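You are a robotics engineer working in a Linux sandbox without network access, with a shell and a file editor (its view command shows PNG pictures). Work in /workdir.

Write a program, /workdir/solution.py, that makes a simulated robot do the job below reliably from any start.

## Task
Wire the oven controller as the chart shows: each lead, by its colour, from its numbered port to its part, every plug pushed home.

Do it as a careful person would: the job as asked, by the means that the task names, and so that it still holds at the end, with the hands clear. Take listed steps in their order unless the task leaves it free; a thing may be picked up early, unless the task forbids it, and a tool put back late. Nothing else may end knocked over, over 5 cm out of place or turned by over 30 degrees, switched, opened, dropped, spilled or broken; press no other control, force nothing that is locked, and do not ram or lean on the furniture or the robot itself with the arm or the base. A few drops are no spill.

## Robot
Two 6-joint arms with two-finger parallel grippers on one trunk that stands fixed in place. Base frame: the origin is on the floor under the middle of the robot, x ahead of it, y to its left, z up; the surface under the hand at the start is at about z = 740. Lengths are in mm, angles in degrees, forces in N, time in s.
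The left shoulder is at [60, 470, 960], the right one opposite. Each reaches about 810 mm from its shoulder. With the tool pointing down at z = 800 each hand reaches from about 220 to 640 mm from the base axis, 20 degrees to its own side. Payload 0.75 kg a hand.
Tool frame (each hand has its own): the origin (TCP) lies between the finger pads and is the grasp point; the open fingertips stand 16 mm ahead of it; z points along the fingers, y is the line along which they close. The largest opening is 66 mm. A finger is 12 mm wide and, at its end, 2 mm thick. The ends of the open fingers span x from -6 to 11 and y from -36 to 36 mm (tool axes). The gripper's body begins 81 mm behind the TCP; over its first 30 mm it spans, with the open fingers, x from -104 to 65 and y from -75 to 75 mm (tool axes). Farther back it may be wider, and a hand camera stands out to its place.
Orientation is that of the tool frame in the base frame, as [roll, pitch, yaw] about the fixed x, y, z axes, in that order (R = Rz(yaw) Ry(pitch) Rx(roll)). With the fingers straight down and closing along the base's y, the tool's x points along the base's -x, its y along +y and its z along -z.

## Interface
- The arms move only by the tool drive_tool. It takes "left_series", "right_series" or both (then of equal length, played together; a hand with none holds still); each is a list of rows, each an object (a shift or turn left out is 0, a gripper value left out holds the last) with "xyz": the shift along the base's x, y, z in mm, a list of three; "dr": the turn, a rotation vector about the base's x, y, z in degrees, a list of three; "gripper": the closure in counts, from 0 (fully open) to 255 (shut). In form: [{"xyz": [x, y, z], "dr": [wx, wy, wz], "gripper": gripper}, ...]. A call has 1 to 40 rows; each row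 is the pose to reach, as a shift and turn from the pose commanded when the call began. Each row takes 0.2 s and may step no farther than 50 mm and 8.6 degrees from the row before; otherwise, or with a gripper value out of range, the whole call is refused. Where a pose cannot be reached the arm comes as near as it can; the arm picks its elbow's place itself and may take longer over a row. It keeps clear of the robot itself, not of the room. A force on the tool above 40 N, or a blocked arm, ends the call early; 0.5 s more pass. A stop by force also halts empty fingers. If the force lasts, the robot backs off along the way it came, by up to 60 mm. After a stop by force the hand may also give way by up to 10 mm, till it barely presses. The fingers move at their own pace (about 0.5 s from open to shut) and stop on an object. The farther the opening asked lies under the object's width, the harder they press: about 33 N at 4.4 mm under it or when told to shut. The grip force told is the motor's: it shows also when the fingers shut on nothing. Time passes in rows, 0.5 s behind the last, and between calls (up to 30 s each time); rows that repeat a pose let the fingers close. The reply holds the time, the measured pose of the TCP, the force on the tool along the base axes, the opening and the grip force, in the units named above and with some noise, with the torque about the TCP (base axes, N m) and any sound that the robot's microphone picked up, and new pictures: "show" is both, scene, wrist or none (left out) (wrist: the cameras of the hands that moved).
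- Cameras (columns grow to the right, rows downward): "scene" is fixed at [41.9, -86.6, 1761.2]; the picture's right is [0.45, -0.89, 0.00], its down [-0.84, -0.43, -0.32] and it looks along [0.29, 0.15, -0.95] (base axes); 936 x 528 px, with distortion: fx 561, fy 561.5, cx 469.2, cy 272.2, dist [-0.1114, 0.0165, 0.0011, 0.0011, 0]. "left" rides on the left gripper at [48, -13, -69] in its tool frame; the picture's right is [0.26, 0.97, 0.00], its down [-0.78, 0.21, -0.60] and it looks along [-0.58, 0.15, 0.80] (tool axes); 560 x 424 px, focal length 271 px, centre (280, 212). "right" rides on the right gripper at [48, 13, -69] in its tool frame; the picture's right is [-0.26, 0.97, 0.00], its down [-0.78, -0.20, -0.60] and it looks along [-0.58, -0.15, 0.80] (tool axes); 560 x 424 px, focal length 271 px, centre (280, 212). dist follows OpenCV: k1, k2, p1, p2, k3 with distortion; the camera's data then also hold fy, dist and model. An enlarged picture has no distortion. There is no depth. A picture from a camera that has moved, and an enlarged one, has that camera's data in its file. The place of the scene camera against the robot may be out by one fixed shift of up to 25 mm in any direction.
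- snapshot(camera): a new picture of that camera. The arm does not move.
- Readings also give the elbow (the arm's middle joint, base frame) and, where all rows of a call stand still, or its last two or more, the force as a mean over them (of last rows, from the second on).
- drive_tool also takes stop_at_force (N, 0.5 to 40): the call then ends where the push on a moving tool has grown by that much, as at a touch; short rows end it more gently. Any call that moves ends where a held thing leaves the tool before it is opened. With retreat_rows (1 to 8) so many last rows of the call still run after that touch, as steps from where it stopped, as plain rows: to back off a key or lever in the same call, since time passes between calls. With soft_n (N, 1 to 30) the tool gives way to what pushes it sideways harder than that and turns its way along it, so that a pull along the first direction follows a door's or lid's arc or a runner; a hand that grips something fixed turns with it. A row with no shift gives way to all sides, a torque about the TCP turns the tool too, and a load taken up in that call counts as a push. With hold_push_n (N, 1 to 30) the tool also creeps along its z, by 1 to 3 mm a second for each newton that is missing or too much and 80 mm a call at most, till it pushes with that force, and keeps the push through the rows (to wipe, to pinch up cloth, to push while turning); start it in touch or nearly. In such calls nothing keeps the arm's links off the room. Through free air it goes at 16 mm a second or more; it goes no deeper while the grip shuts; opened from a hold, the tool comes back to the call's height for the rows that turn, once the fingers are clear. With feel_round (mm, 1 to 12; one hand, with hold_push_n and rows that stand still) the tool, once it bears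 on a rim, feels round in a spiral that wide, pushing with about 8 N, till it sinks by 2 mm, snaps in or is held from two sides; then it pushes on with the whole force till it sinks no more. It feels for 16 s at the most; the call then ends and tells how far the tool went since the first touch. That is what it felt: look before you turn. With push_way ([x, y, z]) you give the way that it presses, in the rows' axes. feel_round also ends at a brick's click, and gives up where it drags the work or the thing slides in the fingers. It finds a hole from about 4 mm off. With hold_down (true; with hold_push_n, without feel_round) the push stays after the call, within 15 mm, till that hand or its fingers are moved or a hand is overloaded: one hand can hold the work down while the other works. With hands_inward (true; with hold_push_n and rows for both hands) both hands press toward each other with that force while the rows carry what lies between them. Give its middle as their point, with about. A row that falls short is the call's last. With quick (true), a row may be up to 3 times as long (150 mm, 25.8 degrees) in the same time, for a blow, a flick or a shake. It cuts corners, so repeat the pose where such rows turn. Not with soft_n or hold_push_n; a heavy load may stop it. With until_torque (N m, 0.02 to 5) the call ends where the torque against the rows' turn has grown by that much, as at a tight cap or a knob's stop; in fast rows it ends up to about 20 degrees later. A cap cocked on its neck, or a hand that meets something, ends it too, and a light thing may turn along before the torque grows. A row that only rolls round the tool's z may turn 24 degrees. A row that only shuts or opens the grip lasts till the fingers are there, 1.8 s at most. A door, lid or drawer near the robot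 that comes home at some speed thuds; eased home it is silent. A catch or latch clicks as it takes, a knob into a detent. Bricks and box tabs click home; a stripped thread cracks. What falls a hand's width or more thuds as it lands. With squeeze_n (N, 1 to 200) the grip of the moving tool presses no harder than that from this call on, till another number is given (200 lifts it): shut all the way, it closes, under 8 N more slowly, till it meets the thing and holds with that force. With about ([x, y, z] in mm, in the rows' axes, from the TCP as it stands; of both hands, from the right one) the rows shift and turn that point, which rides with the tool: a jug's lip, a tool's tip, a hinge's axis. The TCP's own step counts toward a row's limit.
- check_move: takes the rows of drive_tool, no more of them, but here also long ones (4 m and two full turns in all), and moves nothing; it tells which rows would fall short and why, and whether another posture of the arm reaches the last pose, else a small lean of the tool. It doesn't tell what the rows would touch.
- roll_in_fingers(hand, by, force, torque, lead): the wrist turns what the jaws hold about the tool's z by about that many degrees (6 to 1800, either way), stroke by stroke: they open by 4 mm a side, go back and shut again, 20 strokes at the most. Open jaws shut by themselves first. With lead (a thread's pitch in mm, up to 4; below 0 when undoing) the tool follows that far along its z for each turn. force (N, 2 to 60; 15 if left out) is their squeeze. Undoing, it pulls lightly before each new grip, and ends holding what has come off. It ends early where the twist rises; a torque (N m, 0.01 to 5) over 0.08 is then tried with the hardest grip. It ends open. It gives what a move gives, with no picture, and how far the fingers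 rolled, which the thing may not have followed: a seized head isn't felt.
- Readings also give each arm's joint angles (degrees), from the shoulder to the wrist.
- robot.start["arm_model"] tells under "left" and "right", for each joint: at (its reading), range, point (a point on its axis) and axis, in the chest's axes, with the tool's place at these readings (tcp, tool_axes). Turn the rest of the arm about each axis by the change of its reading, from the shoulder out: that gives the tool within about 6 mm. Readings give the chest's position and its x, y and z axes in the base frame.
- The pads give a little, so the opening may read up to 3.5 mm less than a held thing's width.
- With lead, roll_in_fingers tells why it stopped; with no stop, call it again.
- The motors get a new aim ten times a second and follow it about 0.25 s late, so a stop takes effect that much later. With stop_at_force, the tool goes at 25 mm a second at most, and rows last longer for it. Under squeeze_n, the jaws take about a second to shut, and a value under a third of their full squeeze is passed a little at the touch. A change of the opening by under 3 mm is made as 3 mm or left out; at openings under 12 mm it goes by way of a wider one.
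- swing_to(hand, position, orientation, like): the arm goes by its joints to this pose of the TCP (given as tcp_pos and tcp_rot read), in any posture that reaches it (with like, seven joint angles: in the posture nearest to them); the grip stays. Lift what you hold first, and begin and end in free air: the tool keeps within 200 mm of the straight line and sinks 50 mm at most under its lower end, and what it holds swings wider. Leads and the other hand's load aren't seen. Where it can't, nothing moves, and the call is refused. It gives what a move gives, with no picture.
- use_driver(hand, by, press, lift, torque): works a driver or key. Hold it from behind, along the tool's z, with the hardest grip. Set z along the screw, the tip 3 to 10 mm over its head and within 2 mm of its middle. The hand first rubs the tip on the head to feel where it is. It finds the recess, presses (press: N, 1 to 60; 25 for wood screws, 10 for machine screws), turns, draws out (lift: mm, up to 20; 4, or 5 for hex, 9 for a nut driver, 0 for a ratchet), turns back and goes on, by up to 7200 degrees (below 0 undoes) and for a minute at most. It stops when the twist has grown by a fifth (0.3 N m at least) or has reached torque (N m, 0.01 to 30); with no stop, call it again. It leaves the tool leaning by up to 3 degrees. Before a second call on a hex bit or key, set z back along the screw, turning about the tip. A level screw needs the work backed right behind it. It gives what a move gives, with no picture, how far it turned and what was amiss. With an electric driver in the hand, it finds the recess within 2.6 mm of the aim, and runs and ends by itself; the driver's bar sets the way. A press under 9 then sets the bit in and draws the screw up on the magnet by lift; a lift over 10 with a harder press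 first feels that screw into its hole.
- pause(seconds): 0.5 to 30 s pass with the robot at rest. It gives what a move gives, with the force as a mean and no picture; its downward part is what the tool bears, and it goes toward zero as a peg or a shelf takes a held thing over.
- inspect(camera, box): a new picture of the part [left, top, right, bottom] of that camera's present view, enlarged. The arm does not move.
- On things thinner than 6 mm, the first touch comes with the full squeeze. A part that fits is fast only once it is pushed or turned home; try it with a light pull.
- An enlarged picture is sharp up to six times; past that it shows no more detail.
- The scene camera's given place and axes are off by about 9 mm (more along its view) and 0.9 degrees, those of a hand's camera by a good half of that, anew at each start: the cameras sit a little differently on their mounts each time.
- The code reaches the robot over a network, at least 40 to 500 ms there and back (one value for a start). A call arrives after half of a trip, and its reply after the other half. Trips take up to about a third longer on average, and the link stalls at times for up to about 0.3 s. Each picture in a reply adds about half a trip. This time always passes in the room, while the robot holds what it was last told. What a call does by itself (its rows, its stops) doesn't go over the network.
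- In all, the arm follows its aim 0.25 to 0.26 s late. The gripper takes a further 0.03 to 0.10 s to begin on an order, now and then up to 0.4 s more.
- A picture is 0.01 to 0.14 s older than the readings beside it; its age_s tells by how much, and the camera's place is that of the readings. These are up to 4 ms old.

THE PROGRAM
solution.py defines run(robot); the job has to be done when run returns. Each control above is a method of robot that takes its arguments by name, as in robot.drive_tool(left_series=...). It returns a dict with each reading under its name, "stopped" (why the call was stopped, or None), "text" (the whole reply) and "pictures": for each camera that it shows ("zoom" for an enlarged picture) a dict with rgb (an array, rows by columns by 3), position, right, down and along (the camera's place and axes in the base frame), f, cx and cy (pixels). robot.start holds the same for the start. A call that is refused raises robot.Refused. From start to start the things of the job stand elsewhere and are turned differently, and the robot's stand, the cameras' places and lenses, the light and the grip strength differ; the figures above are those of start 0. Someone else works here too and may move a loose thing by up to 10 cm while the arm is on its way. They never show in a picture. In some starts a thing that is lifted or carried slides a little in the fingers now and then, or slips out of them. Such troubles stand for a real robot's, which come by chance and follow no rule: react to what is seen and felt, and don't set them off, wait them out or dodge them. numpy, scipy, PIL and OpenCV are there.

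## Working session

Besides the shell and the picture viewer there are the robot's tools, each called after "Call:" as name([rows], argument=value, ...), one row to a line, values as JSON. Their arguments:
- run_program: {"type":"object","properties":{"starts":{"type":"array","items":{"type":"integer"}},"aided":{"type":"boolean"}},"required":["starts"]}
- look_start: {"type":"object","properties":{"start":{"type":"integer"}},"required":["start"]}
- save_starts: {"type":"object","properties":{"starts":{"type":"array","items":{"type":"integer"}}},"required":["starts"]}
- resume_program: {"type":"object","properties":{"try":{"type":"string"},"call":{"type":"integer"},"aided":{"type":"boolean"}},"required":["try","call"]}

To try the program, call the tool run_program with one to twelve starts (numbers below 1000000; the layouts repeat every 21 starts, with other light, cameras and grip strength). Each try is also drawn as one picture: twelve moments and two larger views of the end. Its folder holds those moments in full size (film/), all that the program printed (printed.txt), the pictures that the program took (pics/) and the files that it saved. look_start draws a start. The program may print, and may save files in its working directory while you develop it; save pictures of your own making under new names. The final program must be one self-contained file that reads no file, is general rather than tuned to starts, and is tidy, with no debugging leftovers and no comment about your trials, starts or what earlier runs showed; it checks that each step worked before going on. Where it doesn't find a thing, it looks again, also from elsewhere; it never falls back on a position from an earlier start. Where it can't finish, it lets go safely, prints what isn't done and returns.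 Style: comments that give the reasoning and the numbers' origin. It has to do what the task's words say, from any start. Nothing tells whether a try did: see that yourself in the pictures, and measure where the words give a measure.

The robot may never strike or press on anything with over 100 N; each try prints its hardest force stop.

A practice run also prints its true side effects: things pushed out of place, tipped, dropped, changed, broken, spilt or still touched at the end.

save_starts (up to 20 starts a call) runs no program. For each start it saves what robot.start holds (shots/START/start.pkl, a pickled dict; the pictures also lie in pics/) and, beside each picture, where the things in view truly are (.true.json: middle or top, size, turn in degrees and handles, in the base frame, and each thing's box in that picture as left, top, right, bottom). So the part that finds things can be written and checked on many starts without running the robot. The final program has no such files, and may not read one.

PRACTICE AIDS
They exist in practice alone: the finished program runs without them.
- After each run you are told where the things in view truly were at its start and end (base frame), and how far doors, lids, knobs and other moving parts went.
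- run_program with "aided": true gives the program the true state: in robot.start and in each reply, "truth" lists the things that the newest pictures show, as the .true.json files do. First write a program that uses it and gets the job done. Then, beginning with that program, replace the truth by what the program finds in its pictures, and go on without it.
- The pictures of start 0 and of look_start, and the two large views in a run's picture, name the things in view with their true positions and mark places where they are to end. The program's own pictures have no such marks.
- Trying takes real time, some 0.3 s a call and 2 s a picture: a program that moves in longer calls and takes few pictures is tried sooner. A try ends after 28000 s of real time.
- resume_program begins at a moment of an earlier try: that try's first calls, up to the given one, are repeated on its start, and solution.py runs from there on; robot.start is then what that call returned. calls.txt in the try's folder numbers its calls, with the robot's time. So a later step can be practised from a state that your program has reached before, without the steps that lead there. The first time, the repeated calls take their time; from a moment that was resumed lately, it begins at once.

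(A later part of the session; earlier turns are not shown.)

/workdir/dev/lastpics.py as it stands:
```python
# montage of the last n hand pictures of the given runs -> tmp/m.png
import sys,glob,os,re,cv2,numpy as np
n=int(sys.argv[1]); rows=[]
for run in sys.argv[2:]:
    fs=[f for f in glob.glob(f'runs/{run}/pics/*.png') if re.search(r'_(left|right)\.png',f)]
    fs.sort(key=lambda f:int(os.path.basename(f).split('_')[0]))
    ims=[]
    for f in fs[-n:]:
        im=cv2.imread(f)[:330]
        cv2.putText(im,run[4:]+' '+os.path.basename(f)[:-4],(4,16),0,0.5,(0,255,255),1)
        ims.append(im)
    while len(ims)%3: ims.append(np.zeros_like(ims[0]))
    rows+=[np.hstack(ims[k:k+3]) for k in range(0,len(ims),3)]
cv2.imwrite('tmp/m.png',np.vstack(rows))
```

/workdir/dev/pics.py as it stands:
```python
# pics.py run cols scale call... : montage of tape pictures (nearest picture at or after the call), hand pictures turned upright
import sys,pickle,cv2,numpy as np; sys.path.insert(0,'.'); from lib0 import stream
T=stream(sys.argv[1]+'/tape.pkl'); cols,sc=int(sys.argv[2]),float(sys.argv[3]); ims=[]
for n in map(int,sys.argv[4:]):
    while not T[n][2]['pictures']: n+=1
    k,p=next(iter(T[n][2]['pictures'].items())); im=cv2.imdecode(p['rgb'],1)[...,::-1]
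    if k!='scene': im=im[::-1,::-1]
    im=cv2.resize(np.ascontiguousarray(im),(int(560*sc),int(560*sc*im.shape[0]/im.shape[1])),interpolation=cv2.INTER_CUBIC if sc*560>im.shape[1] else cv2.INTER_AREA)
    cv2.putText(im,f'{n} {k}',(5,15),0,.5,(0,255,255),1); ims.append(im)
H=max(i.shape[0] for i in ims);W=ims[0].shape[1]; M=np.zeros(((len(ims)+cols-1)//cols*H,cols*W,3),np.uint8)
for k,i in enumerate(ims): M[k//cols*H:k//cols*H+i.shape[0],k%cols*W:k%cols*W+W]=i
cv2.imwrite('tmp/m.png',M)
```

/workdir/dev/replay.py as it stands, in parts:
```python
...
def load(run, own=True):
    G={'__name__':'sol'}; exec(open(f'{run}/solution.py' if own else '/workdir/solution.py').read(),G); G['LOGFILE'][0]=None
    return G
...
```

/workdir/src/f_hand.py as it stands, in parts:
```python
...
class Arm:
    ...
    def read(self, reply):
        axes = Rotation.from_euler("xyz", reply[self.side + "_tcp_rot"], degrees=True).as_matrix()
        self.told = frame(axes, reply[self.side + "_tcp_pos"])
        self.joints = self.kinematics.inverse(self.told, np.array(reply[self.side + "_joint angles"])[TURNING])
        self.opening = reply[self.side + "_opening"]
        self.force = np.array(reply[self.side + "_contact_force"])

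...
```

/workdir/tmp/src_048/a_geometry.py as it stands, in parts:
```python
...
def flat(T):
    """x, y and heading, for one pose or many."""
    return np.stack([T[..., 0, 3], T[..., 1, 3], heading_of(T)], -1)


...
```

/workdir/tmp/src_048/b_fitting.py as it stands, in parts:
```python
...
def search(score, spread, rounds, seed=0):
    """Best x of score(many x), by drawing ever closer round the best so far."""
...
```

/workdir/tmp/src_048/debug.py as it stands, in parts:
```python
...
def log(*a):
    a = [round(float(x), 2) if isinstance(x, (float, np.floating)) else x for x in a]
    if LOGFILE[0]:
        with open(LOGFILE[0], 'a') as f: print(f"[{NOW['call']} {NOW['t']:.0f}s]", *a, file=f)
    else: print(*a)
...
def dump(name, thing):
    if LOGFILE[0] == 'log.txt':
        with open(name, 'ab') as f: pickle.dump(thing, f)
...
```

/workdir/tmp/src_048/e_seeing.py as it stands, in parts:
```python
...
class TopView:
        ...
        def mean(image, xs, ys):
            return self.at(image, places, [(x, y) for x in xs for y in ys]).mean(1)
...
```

View /workdir/tmp/m.png

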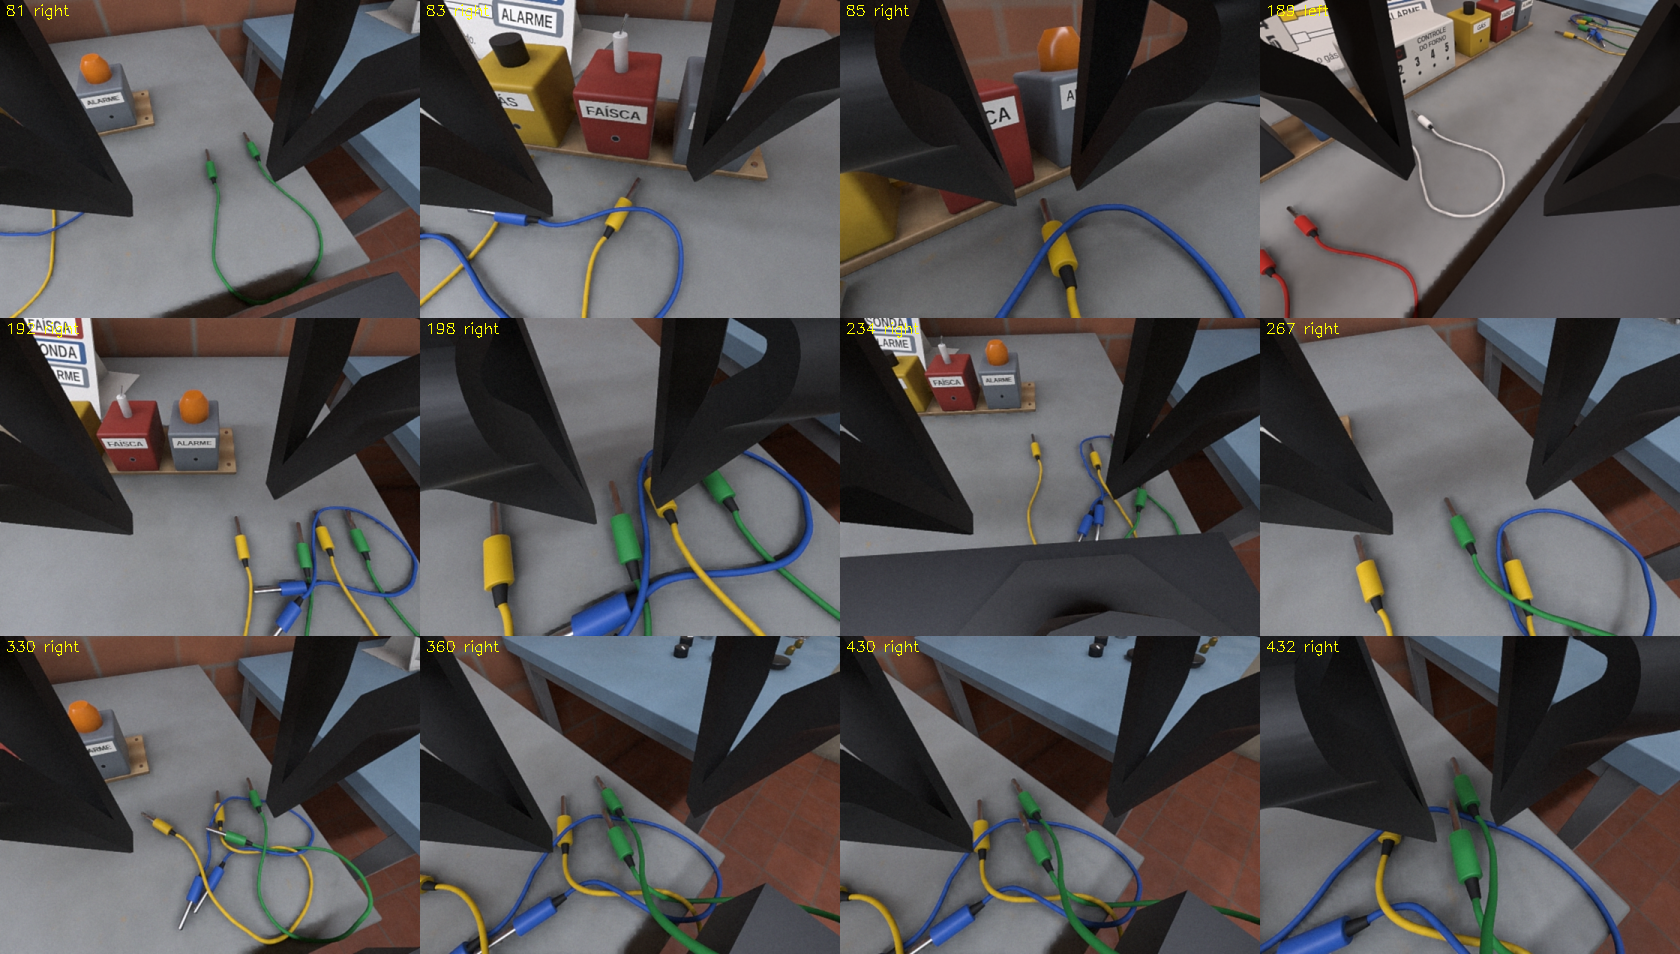

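```bash
cd /workdir && cat > dev/carried.py <<'EOF'
# for every pick: cords near, and how far the other loose leads moved meanwhile
import re,glob,sys,collections,numpy as np
R=[]
for run in sorted(sum((glob.glob(f'runs/{p}_*') for p in sys.argv[1:]),[])):
    try: L=open(run+'/log.txt').read().split('\n')
    except OSError: continue
    picks=[];plugs=None;move=None;cords=None
    for l in L:
        if ' plugs ' in l and 'TROUBLE' not in l:
            plugs=collections.defaultdict(list)
            for c,v in re.findall(r'(\w)\[([^\]]*)\]',l.split(' plugs ')[1]): plugs[c].append(np.array(v.split(),float))
        elif ' MOVE ' in l: move=l
        elif ' cords ' in l: cords=l.split(' cords ')[1].split()
        elif 'at grasp' in l: picks.append(dict(run=run[5:],n=int(l[1:].split()[0]),plugs=plugs,c=move.split(' MOVE ')[1][0],hoist='HOIST' in move,cords=cords,op=float(l.split()[-1]),k=len(picks)+1,bay=re.search(r'\((-?1), (-?\d+)\)',move)))
    for a,b in zip(picks,picks[1:]):
        a['moved']={c:round(np.mean([p[1] for p in b['plugs'][c][:2]])-np.mean([p[1] for p in a['plugs'][c][:2]])) for c in 'rgbwy' if c!=a['c'] and len(a['plugs'][c])>=2 and len(b['plugs'][c])>=2}
        R.append(a)
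print(len(R),'picks',sum(r['hoist'] for r in R),'hoists')
for h in (True,False):
  for lo,hi in ((0,20),(20,60),(60,110),(110,999)):
    v=[r for r in R if r['hoist']==h and lo<=float(r['cords'][4])<hi]
    print('hoist' if h else 'walk ',lo,hi,len(v),'near',sum(r['cords'][0]=='True' for r in v),'moved>40',sum(max(map(abs,[0,*r['moved'].values()]))>40 for r in v),'>120',sum(max(map(abs,[0,*r['moved'].values()]))>120 for r in v))
for r in R:
    if max(map(abs,[0,*r['moved'].values()]))>70: print(r['run'],r['n'],r['k'],r['c'],'H' if r['hoist'] else 'w',*r['cords'],r['op'],r['bay'] and r['bay'][0],{c:v for c,v in r['moved'].items() if abs(v)>40})
print('edges',collections.Counter(int(r['bay'][2])//20*20 for r in R if r['bay'] and '665523' not in r['run'] and int(r['bay'][2])>440))
EOF
python3 dev/carried.py 034 040 041 047 048 050 | cut -c1-200
```

```text
1795 picks 327 hoists
hoist 0 20 279 near 22 moved>40 7 >120 0
hoist 20 60 43 near 32 moved>40 0 >120 0
hoist 60 110 1 near 1 moved>40 0 >120 0
hoist 110 999 4 near 4 moved>40 3 >120 3
walk  0 20 1372 near 136 moved>40 2 >120 2
walk  20 60 74 near 44 moved>40 1 >120 1
walk  60 110 15 near 14 moved>40 0 >120 0
walk  110 999 7 near 7 moved>40 1 >120 0
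040_start159 26 1 g H False -2 2 8.57 7.1 12.4 (-1, 549) {'b': -76}
040_start159 215 4 y H True -8 -8 301.2 138.24 12.4 (-1, 245) {'b': -220}
040_start159 375 6 g w True -2 2 87.61 46.09 12.4 (-1, 564) {'w': -440}
040_start159 425 8 r w False -2 0 1.53 1.53 12.4 (1, 464) {'w': 440}
040_start166 26 1 g H False -2 0 3.32 3.01 12.5 (-1, 445) {'y': -73}
048_start180 27 1 g H False -2 0 3.8 2.64 12.5 (-1, 549) {'b': -79}
048_start180 222 4 y H True -8 -8 319.75 141.36 12.5 (-1, 245) {'b': -200}
048_start180 485 12 y w False -2 -2 0.59 0.59 12.5 None {'b': 222}
048_start187 25 1 g H False -2 0 2.72 2.04 12.5 (-1, 445) {'y': -74}
050_start468340 30 1 g H False -2 0 6.27 4.61 12.6 (-1, 445) {'y': -76}
050_start665523 27 1 g H False -2 0 7.84 5.94 12.6 (-1, 549) {'b': -77}
050_start665523 91 2 y H True -8 -8 228.51 124.75 12.9 (-1, 445) {'b': -330}
edges Counter({540: 99, 440: 83, 460: 2, 560: 1, 520: 1})
```

```bash
cd /workdir && n=$(grep -n "TROUBLE" runs/050_start796577/log.txt | head -1 | cut -d: -f1); sed -n "$((n-32)),$((n))p" runs/050_start796577/log.txt | grep -v "blob\|plugs " | cut -c1-215; grep "TROUBLE\|at grasp\|MOVE" runs/050_start796577/log.txt | awk '/MOVE/{m=$0;next} {print m; print}' | uniq | grep -A1 -B2 TROUBLE | cut -c1-150
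```

```text
[1135 1384s] barrel green [0 0 0] [ 4.09  0.01 -0.11 -0.3   0.16] 68 0.97
[1135 1384s] seat port 2 -0.39
[1135 1384s] order ('green',) {} [('green', -1)]
[1135 1384s] MOVE green [-104.61  122.28    6.06] left (25, 0) FONTE 2.68 None 
[1136 1386s] send left 5 [-122.78  140.83  117.48] q [44. 25. 95.  2. 62.  2.] lag [-0.15 -2.2  -0.42 -0.25  0.39 -0.08] F [ 11.5 -11.5  -2.7] 66.1 
[1136 1386s]    miss [ 0.06  0.22 -0.03 -1.01  1.78 -2.52]
[1137 1386s] picture left 271
[1137 1386s] locate left [-0.06  0.01  0.    0.05 -0.35 -0.14] 145 0.84 True 8
[1137 1386s] MOVE green [-106.37  123.72    7.34] left (25, 0) FONTE 1.68 None 
[1138 1390s] send left 11 [-109.8   122.7    67.27] q [ 54.  29. 104. -34.  41.  89.] lag [ 0.11 -0.19 -0.63 -0.17  0.16  0.35] F [-5.5  7.9  2.7] 28.1 
[1138 1390s]    miss [ 0.28 -0.07 -0.06  0.63 -0.5   1.33]
[1139 1390s] picture left 271
[1139 1390s] locate left [ 0.07 -0.08 -0.07  0.34  0.24 -0.01] 92 0.98 True 1
[1139 1390s] hover [ 0.75  4.1  10.78  2.14 13.03] 84 0.85
[1139 1390s] cords True -2 6 154.44 5.2
[1140 1391s] send left 1 [-109.06  122.33   67.71] q [ 54.  29. 104. -34.  41.  90.] lag [ 0.   -0.22 -0.6   0.3   0.16 -0.47] F [-7.4 10.2  2. ] 0.0 
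[1141 1392s] send left 4 [-111.17  131.9    33.89] q [ 53.  32. 106. -37.  37.  96.] lag [-0.07 -0.43  0.33 -0.43 -0.35  0.47] F [-0.9 -0.9  5.1] 0.0 
[1141 1392s]    miss [ 0.03  0.09 -0.03  0.01 -1.22 -0.06]
[1142 1393s] send left 1 [-110.6   131.59   33.99] q [ 53.  32. 106. -37.  37.  96.] lag [-0.03 -0.41  0.29 -0.21 -0.12  0.32] F [ 1.  -1.4  4.5] 28.1 
[1143 1394s] send left 2 [-109.09  127.01   31.68] q [ 53.  33. 105. -37.  37.  96.] lag [ 0.23 -0.5  -0.28  0.02  0.29 -0.01] F [-7.1 10.4  3. ] 28.1 
[1143 1394s]    miss [-0.13 -0.05  0.09  1.11 -0.2  -0.26]
[1144 1395s] send left 2 [-109.85  126.14   20.78] q [ 54.  35. 105. -39.  36.  98.] lag [ 0.15 -0.31  0.26  0.02 -0.02 -0.24] F [ 1.1 -1.4  5.7] 28.1 
[1144 1395s]    miss [-0.38 -0.25  0.14  0.35 -1.07  1.33]
[1145 1396s] send left 1 [-110.63  126.26   19.16] q [ 54.  35. 105. -39.  36.  98.] lag [ 0.13 -0.52  0.31 -0.23 -0.02  0.25] F [-1.8  3.1  3.6] 0.0 
[1145 1396s] at grasp [-0.16  0.01 -0.13 -0.43 -0.99  0.21] 28.0 0.0
[1146 1397s] send left 1 [-110.83  126.04   19.15] q [ 54.  35. 105. -39.  36.  98.] lag [-0.02 -0.59  0.37  0.07 -0.24 -0.22] F [-1.2  4.   3.2] 22.0 
[1147 1398s] send left 3 [-117.77  124.07   62.08] q [ 55.  29. 105. -35.  41.  94.] lag [-0.08 -2.74  0.11  0.17 -0.16 -0.47] F [ 1.5  0.  -8.4] 22.0 
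[1147 1398s]    miss [ 0.23 -0.13  0.27  1.45 -0.59 -0.18]
[1147 1398s] TROUBLE the fingers closed to 0.0 mm, not on the green barrel
[1145 1396s] at grasp [-0.16  0.01 -0.13 -0.43 -0.99  0.21] 28.0 0.0
[1137 1386s] MOVE green [-106.37  123.72    7.34] left (25, 0) FONTE 1.68 None 
[1147 1398s] TROUBLE the fingers closed to 0.0 mm, not on the green barrel
[1151 1404s] MOVE green [-103.25   98.43   10.66] left (20, 0) FONTE 1.72 None 
[1159 1414s] at grasp [ 0.02 -0.39 -0.26  0.32 -0.02  1.73] 28.0 0.0
[1151 1404s] MOVE green [-103.25   98.43   10.66] left (20, 0) FONTE 1.72 None 
[1161 1416s] TROUBLE the fingers closed to 0.0 mm, not on the green barrel
[1165 1422s] MOVE green [-97.11  73.86   4.13] left (30, 0) FONTE 1.83 None 
[1169 1428s] TROUBLE the green plug is not under the hand
[1171 1431s] MOVE green [-96.95  73.63   3.11] left (15, 0) FONTE 2.23 None 
[1179 1441s] at grasp [-0.26 -0.32  0.27  1.82 -0.9   1.36] 28.0 0.0
[1171 1431s] MOVE green [-96.95  73.63   3.11] left (15, 0) FONTE 2.23 None 
[1181 1443s] TROUBLE the fingers closed to 0.0 mm, not on the green barrel
[1185 1449s] MOVE green [-101.48   49.03   -2.54] left (25, 0) FONTE 2.38 None 
[1193 1459s] at grasp [-0.29 -0.22  0.11  2.13 -0.88  2.55] 28.0 2.0
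[1185 1449s] MOVE green [-101.48   49.03   -2.54] left (25, 0) FONTE 2.38 None 
[1195 1461s] TROUBLE the fingers closed to 2.0 mm, not on the green barrel
[1199 1467s] MOVE green [-110.2    26.34  -12.34] left (20, 0) FONTE 2.42 None 
[1206 1475s] at grasp [-0.22 -0.24  0.14  0.26  0.68 -0.05] 28.0 10.1
[1199 1467s] MOVE green [-110.2    26.34  -12.34] left (20, 0) FONTE 2.42 None 
[1208 1477s] TROUBLE the fingers closed to 10.1 mm, not on the green barrel
[1212 1482s] MOVE green [-111.34   27.94  -14.57] left (30, 0) FONTE 2.53 None 
[1220 1492s] at grasp [ 0.11 -0.13  0.08  1.06 -0.23  0.38] 28.0 11.3
[1212 1482s] MOVE green [-111.34   27.94  -14.57] left (30, 0) FONTE 2.53 None 
[1255 1528s] TROUBLE the green plug does not sit well in the fingers
[1257 1530s] MOVE green [-129.93   88.42    3.53] left (15, 0) FONTE 2.93 None 
```

```bash
cd /workdir && python3 dev/pics.py runs/050_start796577 4 0.75 1137 1139 1151 1153 1167 1187 1201 1214 && cat > dev/hovers.py <<'EOF'
import re,glob,sys,collections,numpy as np
R=[]
for run in sorted(sum((glob.glob(f'runs/{p}_*') for p in sys.argv[1:]),[])):
    cur=None
    for l in open(run+'/log.txt'):
        m=re.search(r'\[(\d+) .* hover \[([^\]]*)\] (\d+) (\S+)',l)
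        if m: cur=dict(run=run[5:],n=int(m[1]),v=np.array(m[2].split(),float),found=int(m[3]),share=float(m[4]),op=None,held=None,tr='',kind=kind); R.append(cur)
        elif ' MOVE ' in l: kind=l.split(' MOVE ')[1][0]+('H' if 'HOIST' in l else ''); cur=None
        elif cur and 'at grasp' in l: cur['op']=float(l.split()[-1])
        elif cur and ' barrel ' in l and cur['held'] is None and 'TROUBLE' not in l: cur['held']=re.search(r'\[([^\]]*)\] \[',l.split(' barrel ')[1])[1].split()
        elif cur and 'TROUBLE' in l: cur['tr']=l.split('TROUBLE')[1].strip()[:38]
V=np.array([r['v'] for r in R]); print(len(R),'z',np.percentile(V[:,2],[0,1,10,50,90,97,99]).round(1),'pitch',np.percentile(V[:,4],[0,1,10,50,90,97,99]).round(1))
for r in R:
    if r['v'][2]>3 or abs(r['v'][4])>9: print(r['run'],r['n'],r['kind'],r['v'].round(1).tolist(),r['found'],r['share'],r['op'],*(r['held'] or []),r['tr'])
EOF
python3 dev/hovers.py 034 040 041 047 048 050 | cut -c1-170
```

```text
1862 z [-6.5 -3.9 -2.1 -0.7  0.8  1.4  2.6] pitch [-11.   -7.3  -2.8  -1.    0.2   2.    4.6]
040_start164 1000 g [1.0, 1.1, 0.6, 1.0, -9.7] 82 0.83 12.6 
040_start166 745 g [-2.8, -1.4, -3.2, -1.7, 11.9] 61 0.8 12.5 
041_start172 613 r [-1.9, 0.2, 3.3, 1.3, -10.3] 80 0.81 12.5 
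041_start175 340 b [0.9, 0.4, 4.0, -2.6, 3.0] 85 0.86 12.2 the left hand was held back
047_start152 1042 g [0.3, 3.0, 10.1, 1.6, 13.0] 89 0.88 11.7 -0.11 7.12 5.01 the green plug does not sit well in th
048_start180 845 g [-5.6, -1.3, -5.7, -1.6, 18.5] 71 0.85 12.5 
048_start185 461 r [0.7, -2.7, 3.2, -4.3, 4.7] 83 0.84 12.7 
048_start187 785 g [-4.7, -0.7, -5.0, -1.9, 9.2] 65 0.81 12.5 
048_start188 903 g [0.5, 1.3, 0.5, -0.0, -11.0] 80 0.81 12.8 
048_start190 407 w [-0.8, 0.6, 4.3, -0.2, 0.9] 91 0.92 12.4 
050_start384857 434 w [-1.5, -0.4, -1.4, -0.4, -10.1] 73 0.74 12.4 
050_start665523 432 g [-2.1, 0.8, 5.6, -0.1, -5.4] 88 0.87 None the right hand was held back
050_start665523 443 g [-2.2, 1.0, 3.8, 0.6, -3.4] 76 0.75 None the right hand was held back
050_start796577 1139 g [0.8, 4.1, 10.8, 2.1, 13.0] 84 0.85 0.0 the fingers closed to 0.0 mm, not on t
050_start796577 1153 g [0.8, 5.4, 9.1, 5.5, 2.3] 63 0.64 0.0 the fingers closed to 0.0 mm, not on t
050_start796577 1167 g [0.0, 7.4, 10.6, 7.6, 6.7] 41 0.41 None the green plug is not under the hand
050_start796577 1173 g [-0.1, 6.6, 13.2, 7.3, 9.5] 65 0.64 0.0 the fingers closed to 0.0 mm, not on t
050_start796577 1187 g [-0.9, 4.8, 13.6, 5.0, 5.0] 70 0.71 2.0 the fingers closed to 2.0 mm, not on t
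050_start796577 1201 g [-0.3, 2.5, 10.6, 1.0, 11.4] 82 0.81 10.1 the fingers closed to 10.1 mm, not on 
050_start796577 1214 g [0.1, 2.4, 10.1, 1.5, 9.5] 78 0.79 11.3 -3.7 3.89 -11.78 the green plug does not sit well in th
```

View /workdir/tmp/m.png

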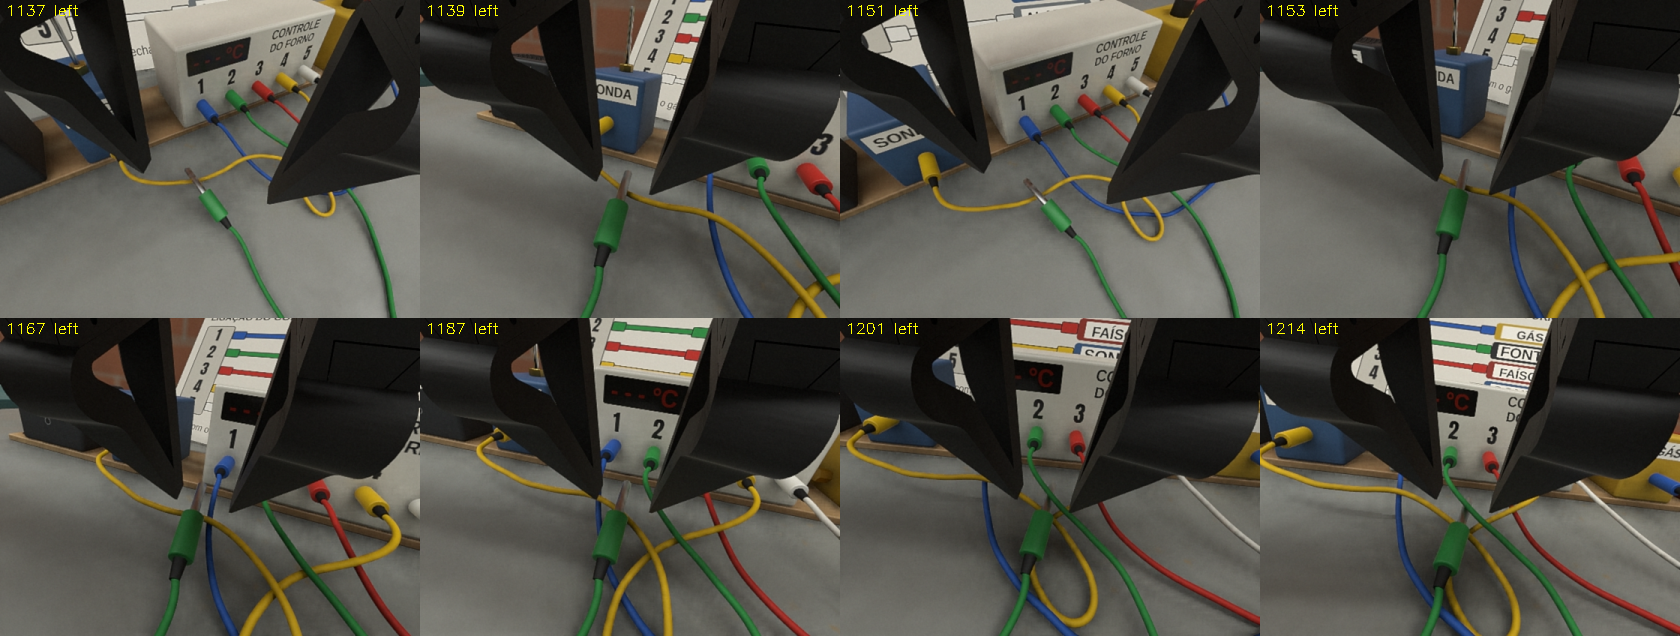

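```bash
cd /workdir
cat lib0.py | head -30; cat > dev/pick_data.py <<'EOF'
# collects the overview and hover picture of every hoist and of every pick with cords near or a raised fit
import re,glob,sys,pickle,numpy as np; sys.path.insert(0,'.'); from lib0 import stream
out=[]
for run in sorted(sum((glob.glob(f'runs/{p}_*') for p in sys.argv[1:]),[])):
    picks=[];pics=[];cur=None
    for l in open(run+'/log.txt'):
        n=int(l[1:].split()[0]) if l.startswith('[') else 0
        if ' picture ' in l: pics.append(n)
        elif ' MOVE ' in l: move=l
        elif ' hover ' in l:
            m=re.search(r'MOVE (\w+) \[([^\]]*)\]',move)
            cur=dict(run=run[5:],n=pics[-2:],colour=m[1],flat=np.array(m[2].split(),float),hoist='HOIST' in move,hover=np.array(re.search(r'\[([^\]]*)\] \d+ ',l.split('hover')[1])[1].split(),float),near=False,low=0); picks.append(cur)
        elif ' cords ' in l: cur['near']='True' in l; cur['low']=float(l.split()[-1])
    picks=[p for p in picks if p['hoist'] or p['near'] or p['hover'][2]>2.5 or abs(p['hover'][4])>8]
    V={};f=open(run+'/views.pkl','rb')
    while True:
        try: v=pickle.load(f); V[v['n']]=v
        except EOFError: break
    want={n for p in picks for n in p['n']}; P={}; k=0
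    for part in sorted(glob.glob(run+'/tape*.pkl')):
        f=open(part,'rb')
        while k<=max(want):
            try: t=pickle.load(f)
            except EOFError: break
            if k in want: P[k]=next(iter(t[2]['pictures'].values()))
            k+=1
    with open('tmp/picks.pkl','ab') as f:
        for p in picks: pickle.dump(dict(p,views=[(P[n],V[n]) for n in p['n']]),f)
EOF
rm -f tmp/picks.pkl; time python3 dev/pick_data.py 040 041 047 048 050; ls -la tmp/picks.pkl
```

```text
import numpy as np, cv2, pickle
from scipy.spatial.transform import Rotation as Rot

def rpy(r): return Rot.from_euler('xyz', r, degrees=True).as_matrix()
def tool_R(yaw=0., lean=0.):
    # fingers down, leaning forward by lean, heading yaw
    return Rot.from_euler('z', yaw, degrees=True).as_matrix() @ Rot.from_euler('y', -lean, degrees=True).as_matrix() @ np.diag([-1., 1., -1.])
class Bot:
    def __init__(s, robot):
        s.r = robot; s.last = robot.start; s.log=[]
    def pose(s, h):
        return np.array(s.last[h+'_tcp_pos'], float), rpy(s.last[h+'_tcp_rot'])
    def keep(s, rep, tag=''):
        if 'left_tcp_pos' in rep: s.last = rep
        s.log.append((tag, rep))
        return rep
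    def rel(s, h, d=(0,0,0), w=(0,0,0), g=None, step=35., extra=1, **kw):
        d=np.array(d,float); w=np.array(w,float)
        n=int(max(1, np.ceil(np.linalg.norm(d)/step), np.ceil(np.linalg.norm(w)/7)))
        rows=[{'xyz':list(d*min(i,n)/n),'dr':list(w*min(i,n)/n)} for i in range(1,n+1+extra)]
        if g is not None:
            for r in rows: r['gripper']=g
        rep=s.r.drive_tool(**{h+'_series':rows}, **kw)
        s.keep(rep)
        p,R=s.pose(h)
        s.say(h,'rel',d.round(1),w.round(1),'->',p,rep[h+'_tcp_rot'],'F',rep[h+'_contact_force'],'op',rep[h+'_opening'],rep[h+'_grasp_force'],rep['stopped'],'t',rep['time_s'])
        return rep
    def to(s, h, p, R=None, **kw):
        p0,R0=s.pose(h)
        w=np.zeros(3) if R is None else Rot.from_matrix(R@R0.T).as_rotvec(degrees=True)
-rw-r--r-- 1 agent agent 292712937 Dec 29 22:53 tmp/picks.pkl
real	0m11.356s
user	0m2.216s
sys	0m2.652s
```

```bash
cd /workdir && ls && wc -l src/* && cat src/e_seeing.py
```

```text
build.sh
dev
lib0.py
mont.py
pics
runs
shots
solution.py
src
start0
tmp
    99 src/a_geometry.py
   155 src/b_fitting.py
   278 src/c_models.py
   169 src/d_arms.py
    52 src/debug.py
   262 src/e_seeing.py
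   331 src/f_hand.py
   357 src/g_plan.py
   444 src/h_job.py
  2147 total
# ---------------------------------------------------------------- finding things


def board_score(view, camera):
    """A score for many changes of the camera's pose: how well the board's colours then fit."""
    points, expected = board_patches(camera[:3, 3])
    tones = view.tones()

    def score(changes):
        uv = view.pixels_for(camera, changes, points)
        return (view.shows(uv) * (likeness(sample(tones, uv), expected) - 0.4)).sum(1)
    return score


def find_board(view, seed):
    """The board's place and heading in the base frame, roughly, from the scene camera.
    The search spreads over what the arms can reach of a table at z = 740."""
    guess = pose((520, 0, 740))
    camera = inv(guess) @ view.told
    score = board_score(view, camera)

    def fitness(places):
        rotvec = np.outer(-places[:, 2], Z)
        eyes = np.einsum("nij,nj->ni", turn(rotvec), camera[:3, 3] - places * [1, 1, 0])
        return score(np.c_[rotvec, eyes - camera[:3, 3]]) - places[:, 2] ** 2

    best, _ = search(fitness, np.array([70, 130, 3.0]), [(1, 4000), (0.3, 1000), (0.1, 500), (0.03, 300)], seed)
    return guess[:3, 3] + best * [1, 1, 0], best[2]


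def read_chart(view, camera):
    """{colour: (port, part)} from a picture of the chart, or None if it does not read clearly."""
    def pixels(places, points):
        cards = np.array([pose((170 + x, 20 + y, z), heading, -CARD_LEAN) for x, y, z, heading in places])
        placed = np.einsum("nij,pj->npi", cards[:, :3, :3], points) + cards[:, None, :3, 3]
        return np.clip(view.pixels(camera, placed), -9, 9999)

    # The weakest of red, green and blue tells any ink, yellow too, from paper.
    weakest = np.log(cv2.GaussianBlur(view.rgb, (0, 0), 1).min(2) + 12)
    ink = np.float32(np.clip(3 * (np.percentile(weakest, 95) - weakest) - 0.7, 0, 1))
    paper = np.vstack([on_card(range(-50, 121, 20), np.r_[ROW_Z - 20, 262]), on_card((-202, 202), range(70, 300, 20)),
                       on_card(range(-180, 181, 20), (297,))])
    inked = np.vstack([on_card(ICON_YS + FRAME_YS, np.r_[ROW_Z - 6, ROW_Z + 6]), on_card((DIGIT_Y,), ROW_Z)])

    def contrast(places):
        return sample(ink, pixels(places, inked)).mean(1) - sample(ink, pixels(places, paper)).mean(1)

    place, score = search(contrast, np.array([40, 70, 5, 9.0]), [(1, 10000), (0.3, 2000), (0.1, 1000), (0.03, 400)])

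    def tone_at(ys, zs):
        uv = pixels([place], on_card(ys, zs))[0]
        tones = tone(sample(view.rgb, uv)[view.shows(uv)])
        return np.median(tones, axis=0) if len(tones) >= 4 else np.zeros(3)

    # Against the paper, a frame is as dark as its box would be against grey 170.
    frames = {part: tone(BOXES[part][5]) - tone([170] * 3) for part in PARTS}
    hues, chart = {**HUES, "white": (0, 0)}, {}
    for row, z in enumerate(ROW_Z):
        white = tone_at(range(-20, 81, 20), (z + 20,))
        lead, rim = (tone_at(ys, (z - 5, z, z + 5)) - white for ys in (ICON_YS, FRAME_YS))
        colour = min(hues, key=lambda name: np.linalg.norm(lead[1:] - hues[name]))
        chart[colour] = f"port {row + 1}", min(frames, key=lambda name: np.linalg.norm(rim - frames[name]))
        log('row', lead, rim, chart[colour], np.linalg.norm(lead[1:] - hues[colour]), np.linalg.norm(rim - frames[chart[colour][1]]))
    log('chart', place, score)
    every_socket_once = sorted(sum(chart.values(), ())) == sorted(SOCKETS)
    return chart if every_socket_once and score > 0.55 else None


def find_mount(view, nominal, opening, seed):
    """Where a hand camera really sits, from the fingers' edges, and the part of them that was found."""
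    model = finger_outline(opening)
    brightness = np.log(view.rgb.mean(2) + 20)

    def contrast(changes):
        outside, inside = (sample(brightness, view.pixels_for(nominal, changes, points))
                           for points in (model[0] + model[2], model[0] - model[2]))
        return np.clip(outside - inside, -0.5, 0.5).sum(1)

    spread = np.repeat([0.4, 5.0], 3)  # a good half of the scene camera's error
    rough, _ = search(contrast, spread * [1, 1, 1, 1.6, 1.6, 1.6], [(1, 15000), (0.4, 3000), (0.15, 1000)], seed)
    fit = Fit([view], lambda eye: model, lambda x: nudge(nominal, x), np.diag(spread ** 2), (5, 4, 3, 2, 2), rough)
    log('mount', fit.x, fit.found, fit.share)
    return nudge(nominal, fit.x), fit.share


def fit_plug(view, camera, colour, guess, spread, reaches):
    """A plug's pose near guess and its Fit. spread is for x, y, z, heading and pitch."""
    def place(x):
        return guess @ pose(x[:3], x[3], x[4])
    fit = Fit([view], lambda eye: plug_outline(eye, colour), lambda x: inv(place(x)) @ camera,
              np.diag(np.square(spread)), reaches)
    return place(fit.x), fit


def find_lying(view, camera, plug):
    """The pose of this plug on the table, from close by, or None. A clean match finds 80 % of
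    its outline. One that cords prop up has been misplaced from afar, so other starts are tried."""
    fits = []
    for x, y, z, heading, pitch in np.random.default_rng(0).normal(size=(40, 5)) * [3, 3, 4, 6, 9]:
        start = plug.pose @ pose((x, y, abs(z)), heading, pitch) if fits else plug.pose
        fits.append(fit_plug(view, camera, plug.colour, start, (4, 4, 1.5, 5, 3), (10, 7, 5, 3, 2, 2)))
        if fits[-1][1].share > 0.8:
            break
    place, fit = max(fits, key=lambda pair: pair[1].found)
    log('hover', np.r_[(inv(plug.pose) @ place)[:3, 3], wrapped(heading_of(place) - heading_of(plug.pose)), pitch_of(place)], fit.found, fit.share)
    return lying(place) if fit.found >= 35 and fit.share > 0.5 else None


def find_barrel(view, camera, colour, guess, spread, shows, least_share):
    """The pose of a plug that is held in line, by the pads or by a socket, or None.
    spread tells how far it may have slid, sunk and pitched from guess, shows(points)
    what is not hidden."""
    def outline(eye, plug):
        model = plug_outline(eye, colour)
        return model[:, shows(carry(plug, model[0]))]

    local, spread = inv(guess) @ camera, np.array(spread, float)
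    points, _, outward, steps = outline(local[:3, 3], guess)
    if len(points) < 22:
        return None
    pixel = np.linalg.norm(local[:3, 3]) / view.f  # mm
    soft = cv2.GaussianBlur(view.rgb, (0, 0), max(0.22 / pixel, 0.6))

    def contrast(slips):
        rotvec = np.outer(slips[:, 2], Y)
        eyes = np.einsum("nij,nj->ni", turn(rotvec), local[:3, 3] - slips[:, [0, 0, 1]] * [1, 0, 1])
        changes = np.c_[rotvec, eyes - local[:3, 3]]
        outside, inside = (sample(soft, view.pixels_for(local, changes, points + way * outward))
                           for way in (0.5, -0.5))
        rise = np.where(steps.any(1), ((outside - inside) * steps).sum(2), np.linalg.norm(outside - inside, axis=2))
        return np.tanh(rise / 20).sum(1) - 0.3 * ((slips / spread) ** 2).sum(1)

    def refined(x, z, pitch):
        rough = guess @ pose((x, 0, z), pitch=pitch)

        def place(x):
            return rough @ pose(x[:3], x[3], x[4])
        fit = Fit([view], lambda eye: outline(eye, rough), lambda x: inv(place(x)) @ camera,
                  np.diag(np.square([1.5, 0.5, spread[1] / 2, 0.8, spread[2] / 2])),
                  np.array([2.5, 1.5, 1, 0.8]) * max(view.f / 271, 2))
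        log('barrel', colour, np.array([x, z, pitch]), fit.x, fit.found, fit.share)
        return place(fit.x), fit

    # White against the controller's face is faint enough to lead the search astray, so the guess competes with it.
    slip, _ = search(contrast, spread, [(1, 3000), (0.25, 800), (0.08, 400)])
    plug, fit = max(refined(*slip), refined(0, 0, 0), key=lambda pair: pair[1].found)
    return plug if fit.found >= 22 and fit.share > least_share else None


Plug = namedtuple("Plug", "colour pose")


class TopView:
    """The table in front of the board as if seen from straight above, a pixel to
    the mm, at the height of a lying plug's axis. Rows run along x, columns along y."""

    CORNER, SHAPE = np.array([-330.0, -680.0]), (330, 1290)
    GRID = np.dstack([*(np.indices(SHAPE) + CORNER[:, None, None]), np.full(SHAPE, BARREL_RADIUS)])

    def __init__(self, view, camera, located=False):
        self.view, self.camera = view, camera
        self.located = located  # whether the board showed well enough to confirm the camera's pose
        uv = np.clip(view.pixels(camera, self.GRID), -9, 9999)
        sight = self.GRID - camera[:3, 3]
        # Beyond 1.6 mm a pixel, or seen flatter than 30 degrees, a barrel is too vague.
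        self.seen = view.shows(uv) & (np.linalg.norm(sight, axis=2) < min(1.6 * view.f, 2 * camera[2, 3]))
        tones = sample(view.tones(), uv) * self.seen[..., None]
        filled = np.where(self.seen, tones[..., 0], np.median(tones[..., 0][self.seen]) if self.seen.any() else 0)
        surround = cv2.medianBlur(np.uint8(np.clip(filled * 80 + 160, 0, 255)), 61) / 80 - 2
        self.colours = {c: shares * self.seen for c, shares in colour_maps(tones, surround).items()}
        self.dark = np.float32(np.clip(2.5 * (surround - filled) - 0.5, 0, 1))

    @classmethod
    def at(cls, image, places, points):
        """A map's values at points (x, y) of a thing, for each of its places (x, y, heading)."""
        points, places = np.asarray(points, float), np.atleast_2d(places)
        turned = np.exp(1j * np.radians(places[:, 2:])) * (points[:, 0] + 1j * points[:, 1])
        rows, columns = places[:, :1] + turned.real, places[:, 1:2] + turned.imag
        return sample(image, np.stack([columns - cls.CORNER[1], rows - cls.CORNER[0]], -1))

    def shows(self, plug):
        corners = [(x, y) for x in (SLEEVE_END, 22) for y in (-BARREL_RADIUS, BARREL_RADIUS)]
        return self.at(np.float32(self.seen), flat(plug), corners).min() > 0.5

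    def covers(self, places, reach):
        """Which of these places on the table show with all that is within reach of them."""
        return self.at(np.float32(self.seen), places, [*product((-reach, 0, reach), repeat=2)]).min(1) > 0.5

    def behind(self, colour, points, plug):
        """How much of this colour, the plug's own barrel apart, shows in the line of
        sight through points at any height; NaN where unseen."""
        eye = self.camera[:3, 3]
        landing = eye + (points - eye) * (eye[2] - BARREL_RADIUS) / (eye[2] - points[..., 2:])
        uv = np.clip(landing[..., 1::-1] - self.CORNER[::-1], -9, 9999)
        inside = ((uv > 0) & (uv < self.SHAPE[::-1])).all(-1) & (sample(np.float32(self.seen), uv) > 0.99)
        own = (colour == plug.colour) & (np.abs(carry(inv(plug.pose), landing)) < (21, 12, 9)).all(-1)
        return np.where(inside, sample(self.colours[colour], uv) * ~own, np.nan)

    def plug_score(self, colour, places):
        """Colour on the barrel, none beside it or on the pin, a dark sleeve, then the cord."""
        def mean(image, xs, ys):
            return self.at(image, places, [(x, y) for x in xs for y in ys]).mean(1)
        shares = self.colours[colour]
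        return (mean(shares, (-11, -6, 0, 6, 11), (-4.5, 0, 4.5)) - mean(shares, (-10, 0, 10), (-11, 11))
                - 0.5 * mean(shares, (20, 24, 28), (-3, 3)) + 0.2 * mean(shares, (-29, -32), (-1, 1))
                + 0.5 * mean(self.dark * (1 - shares), (-22, -20, -18), (-1, 1)))

    def plugs(self):
        """The plugs that lie in view, the clearest first."""
        found = []
        for colour, shares in self.colours.items():
            # A barrel fills a square of 9 mm, a cord of 4 mm does not.
            solid = np.uint8(cv2.blur(shares, (9, 9)) > 0.7)
            count, _, sizes, middles = cv2.connectedComponentsWithStats(solid)
            for k in sorted(range(1, count), key=lambda k: -sizes[k, cv2.CC_STAT_AREA])[:6]:
                start = np.r_[middles[k, ::-1] + self.CORNER, 0]
                best, score = search(lambda x: self.plug_score(colour, start + x), np.array([5, 5, 120.0]),
                                     [(1, 1500), (0.15, 300), (0.04, 150)])
                x, y, heading = start + best
                guess = pose((x, y, BARREL_RADIUS), heading)
                if score < 0.9 or not self.shows(guess) or any(apart(guess, other.pose) < 12 for _, other in found):
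                    continue
                plug, fit = fit_plug(self.view, self.camera, colour, guess, (2, 2, 0.7, 6, 2), (4, 3, 2, 2))
                log('  blob', colour, np.array([x, y, wrapped(heading)]), score, fit.x, fit.found, fit.share)
                # What seems to lie partly inside the board is plugged in, or is a piece of the board.
                inside = carry(plug, [PIN_TIP * X, (SLEEVE_END - 15) * X])[:, 0].max() > 6
                if fit.found >= 35 and fit.share > 0.5 and not inside:
                    found.append((score + fit.share, Plug(colour, lying(plug))))
        return [plug for _, plug in sorted(found, key=lambda pair: -pair[0])]


class Cords:
    """The cords round a lying plug. A cord is where every view shows its
    colour in the line of sight, which finds hanging ones as well as lying ones."""

    GRID = np.stack(np.meshgrid(np.arange(-24, 47, 2), np.arange(-20, 21, 2), np.arange(-4, 39, 3),
                                indexing="ij"), -1)

    def __init__(self, plug, tops):
        points = carry(plug.pose, self.GRID)
        agreed = [np.fmin.reduce([top.behind(colour, points, plug) for top in tops]) for colour in COLOURS]
        agreed = np.nan_to_num(agreed)
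        filled = agreed.max(0)
        self.x, self.y = self.GRID[..., 0, 0], self.GRID[..., 0, 1]
        self.any_height = filled.max(2)
        self.low = (filled * (self.GRID[..., 2] < 11)).max(2)  # on the table or on the barrel
        self.foreign = np.delete(agreed, COLOURS.index(plug.colour), 0).max((0, 3))

    def near(self):
        """Whether the fingers or the pin could catch another lead's cord, or the pin its own."""
        catching = np.where(self.x > 24, self.any_height, self.foreign)
        return (catching[(np.abs(self.y) <= 14) & (self.x > -14)] > 0.5).sum() >= 4

    def way_in(self, random):
        """Where along the barrel, and how far aside, the shut fingertips come down
        clear of cords. A little behind the middle leaves room to slide under the push."""
        def cost(along, aside):
            lengthwise = np.exp(-((self.x - along) / 8) ** 4)
            tips, swept = lengthwise * np.exp(-((self.y - aside) / 5) ** 2), lengthwise * (np.abs(self.y) < 15)
            return (np.average(self.any_height, weights=tips) + 2 * np.average(self.low, weights=swept)
                    + ((along + 2) / 30) ** 2 + (aside / 40) ** 2 + 0.01 * random.random())
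        return min(((along, aside) for along in range(-8, 5, 2) for aside in range(-8, 9, 2)), key=lambda at: cost(*at))
```

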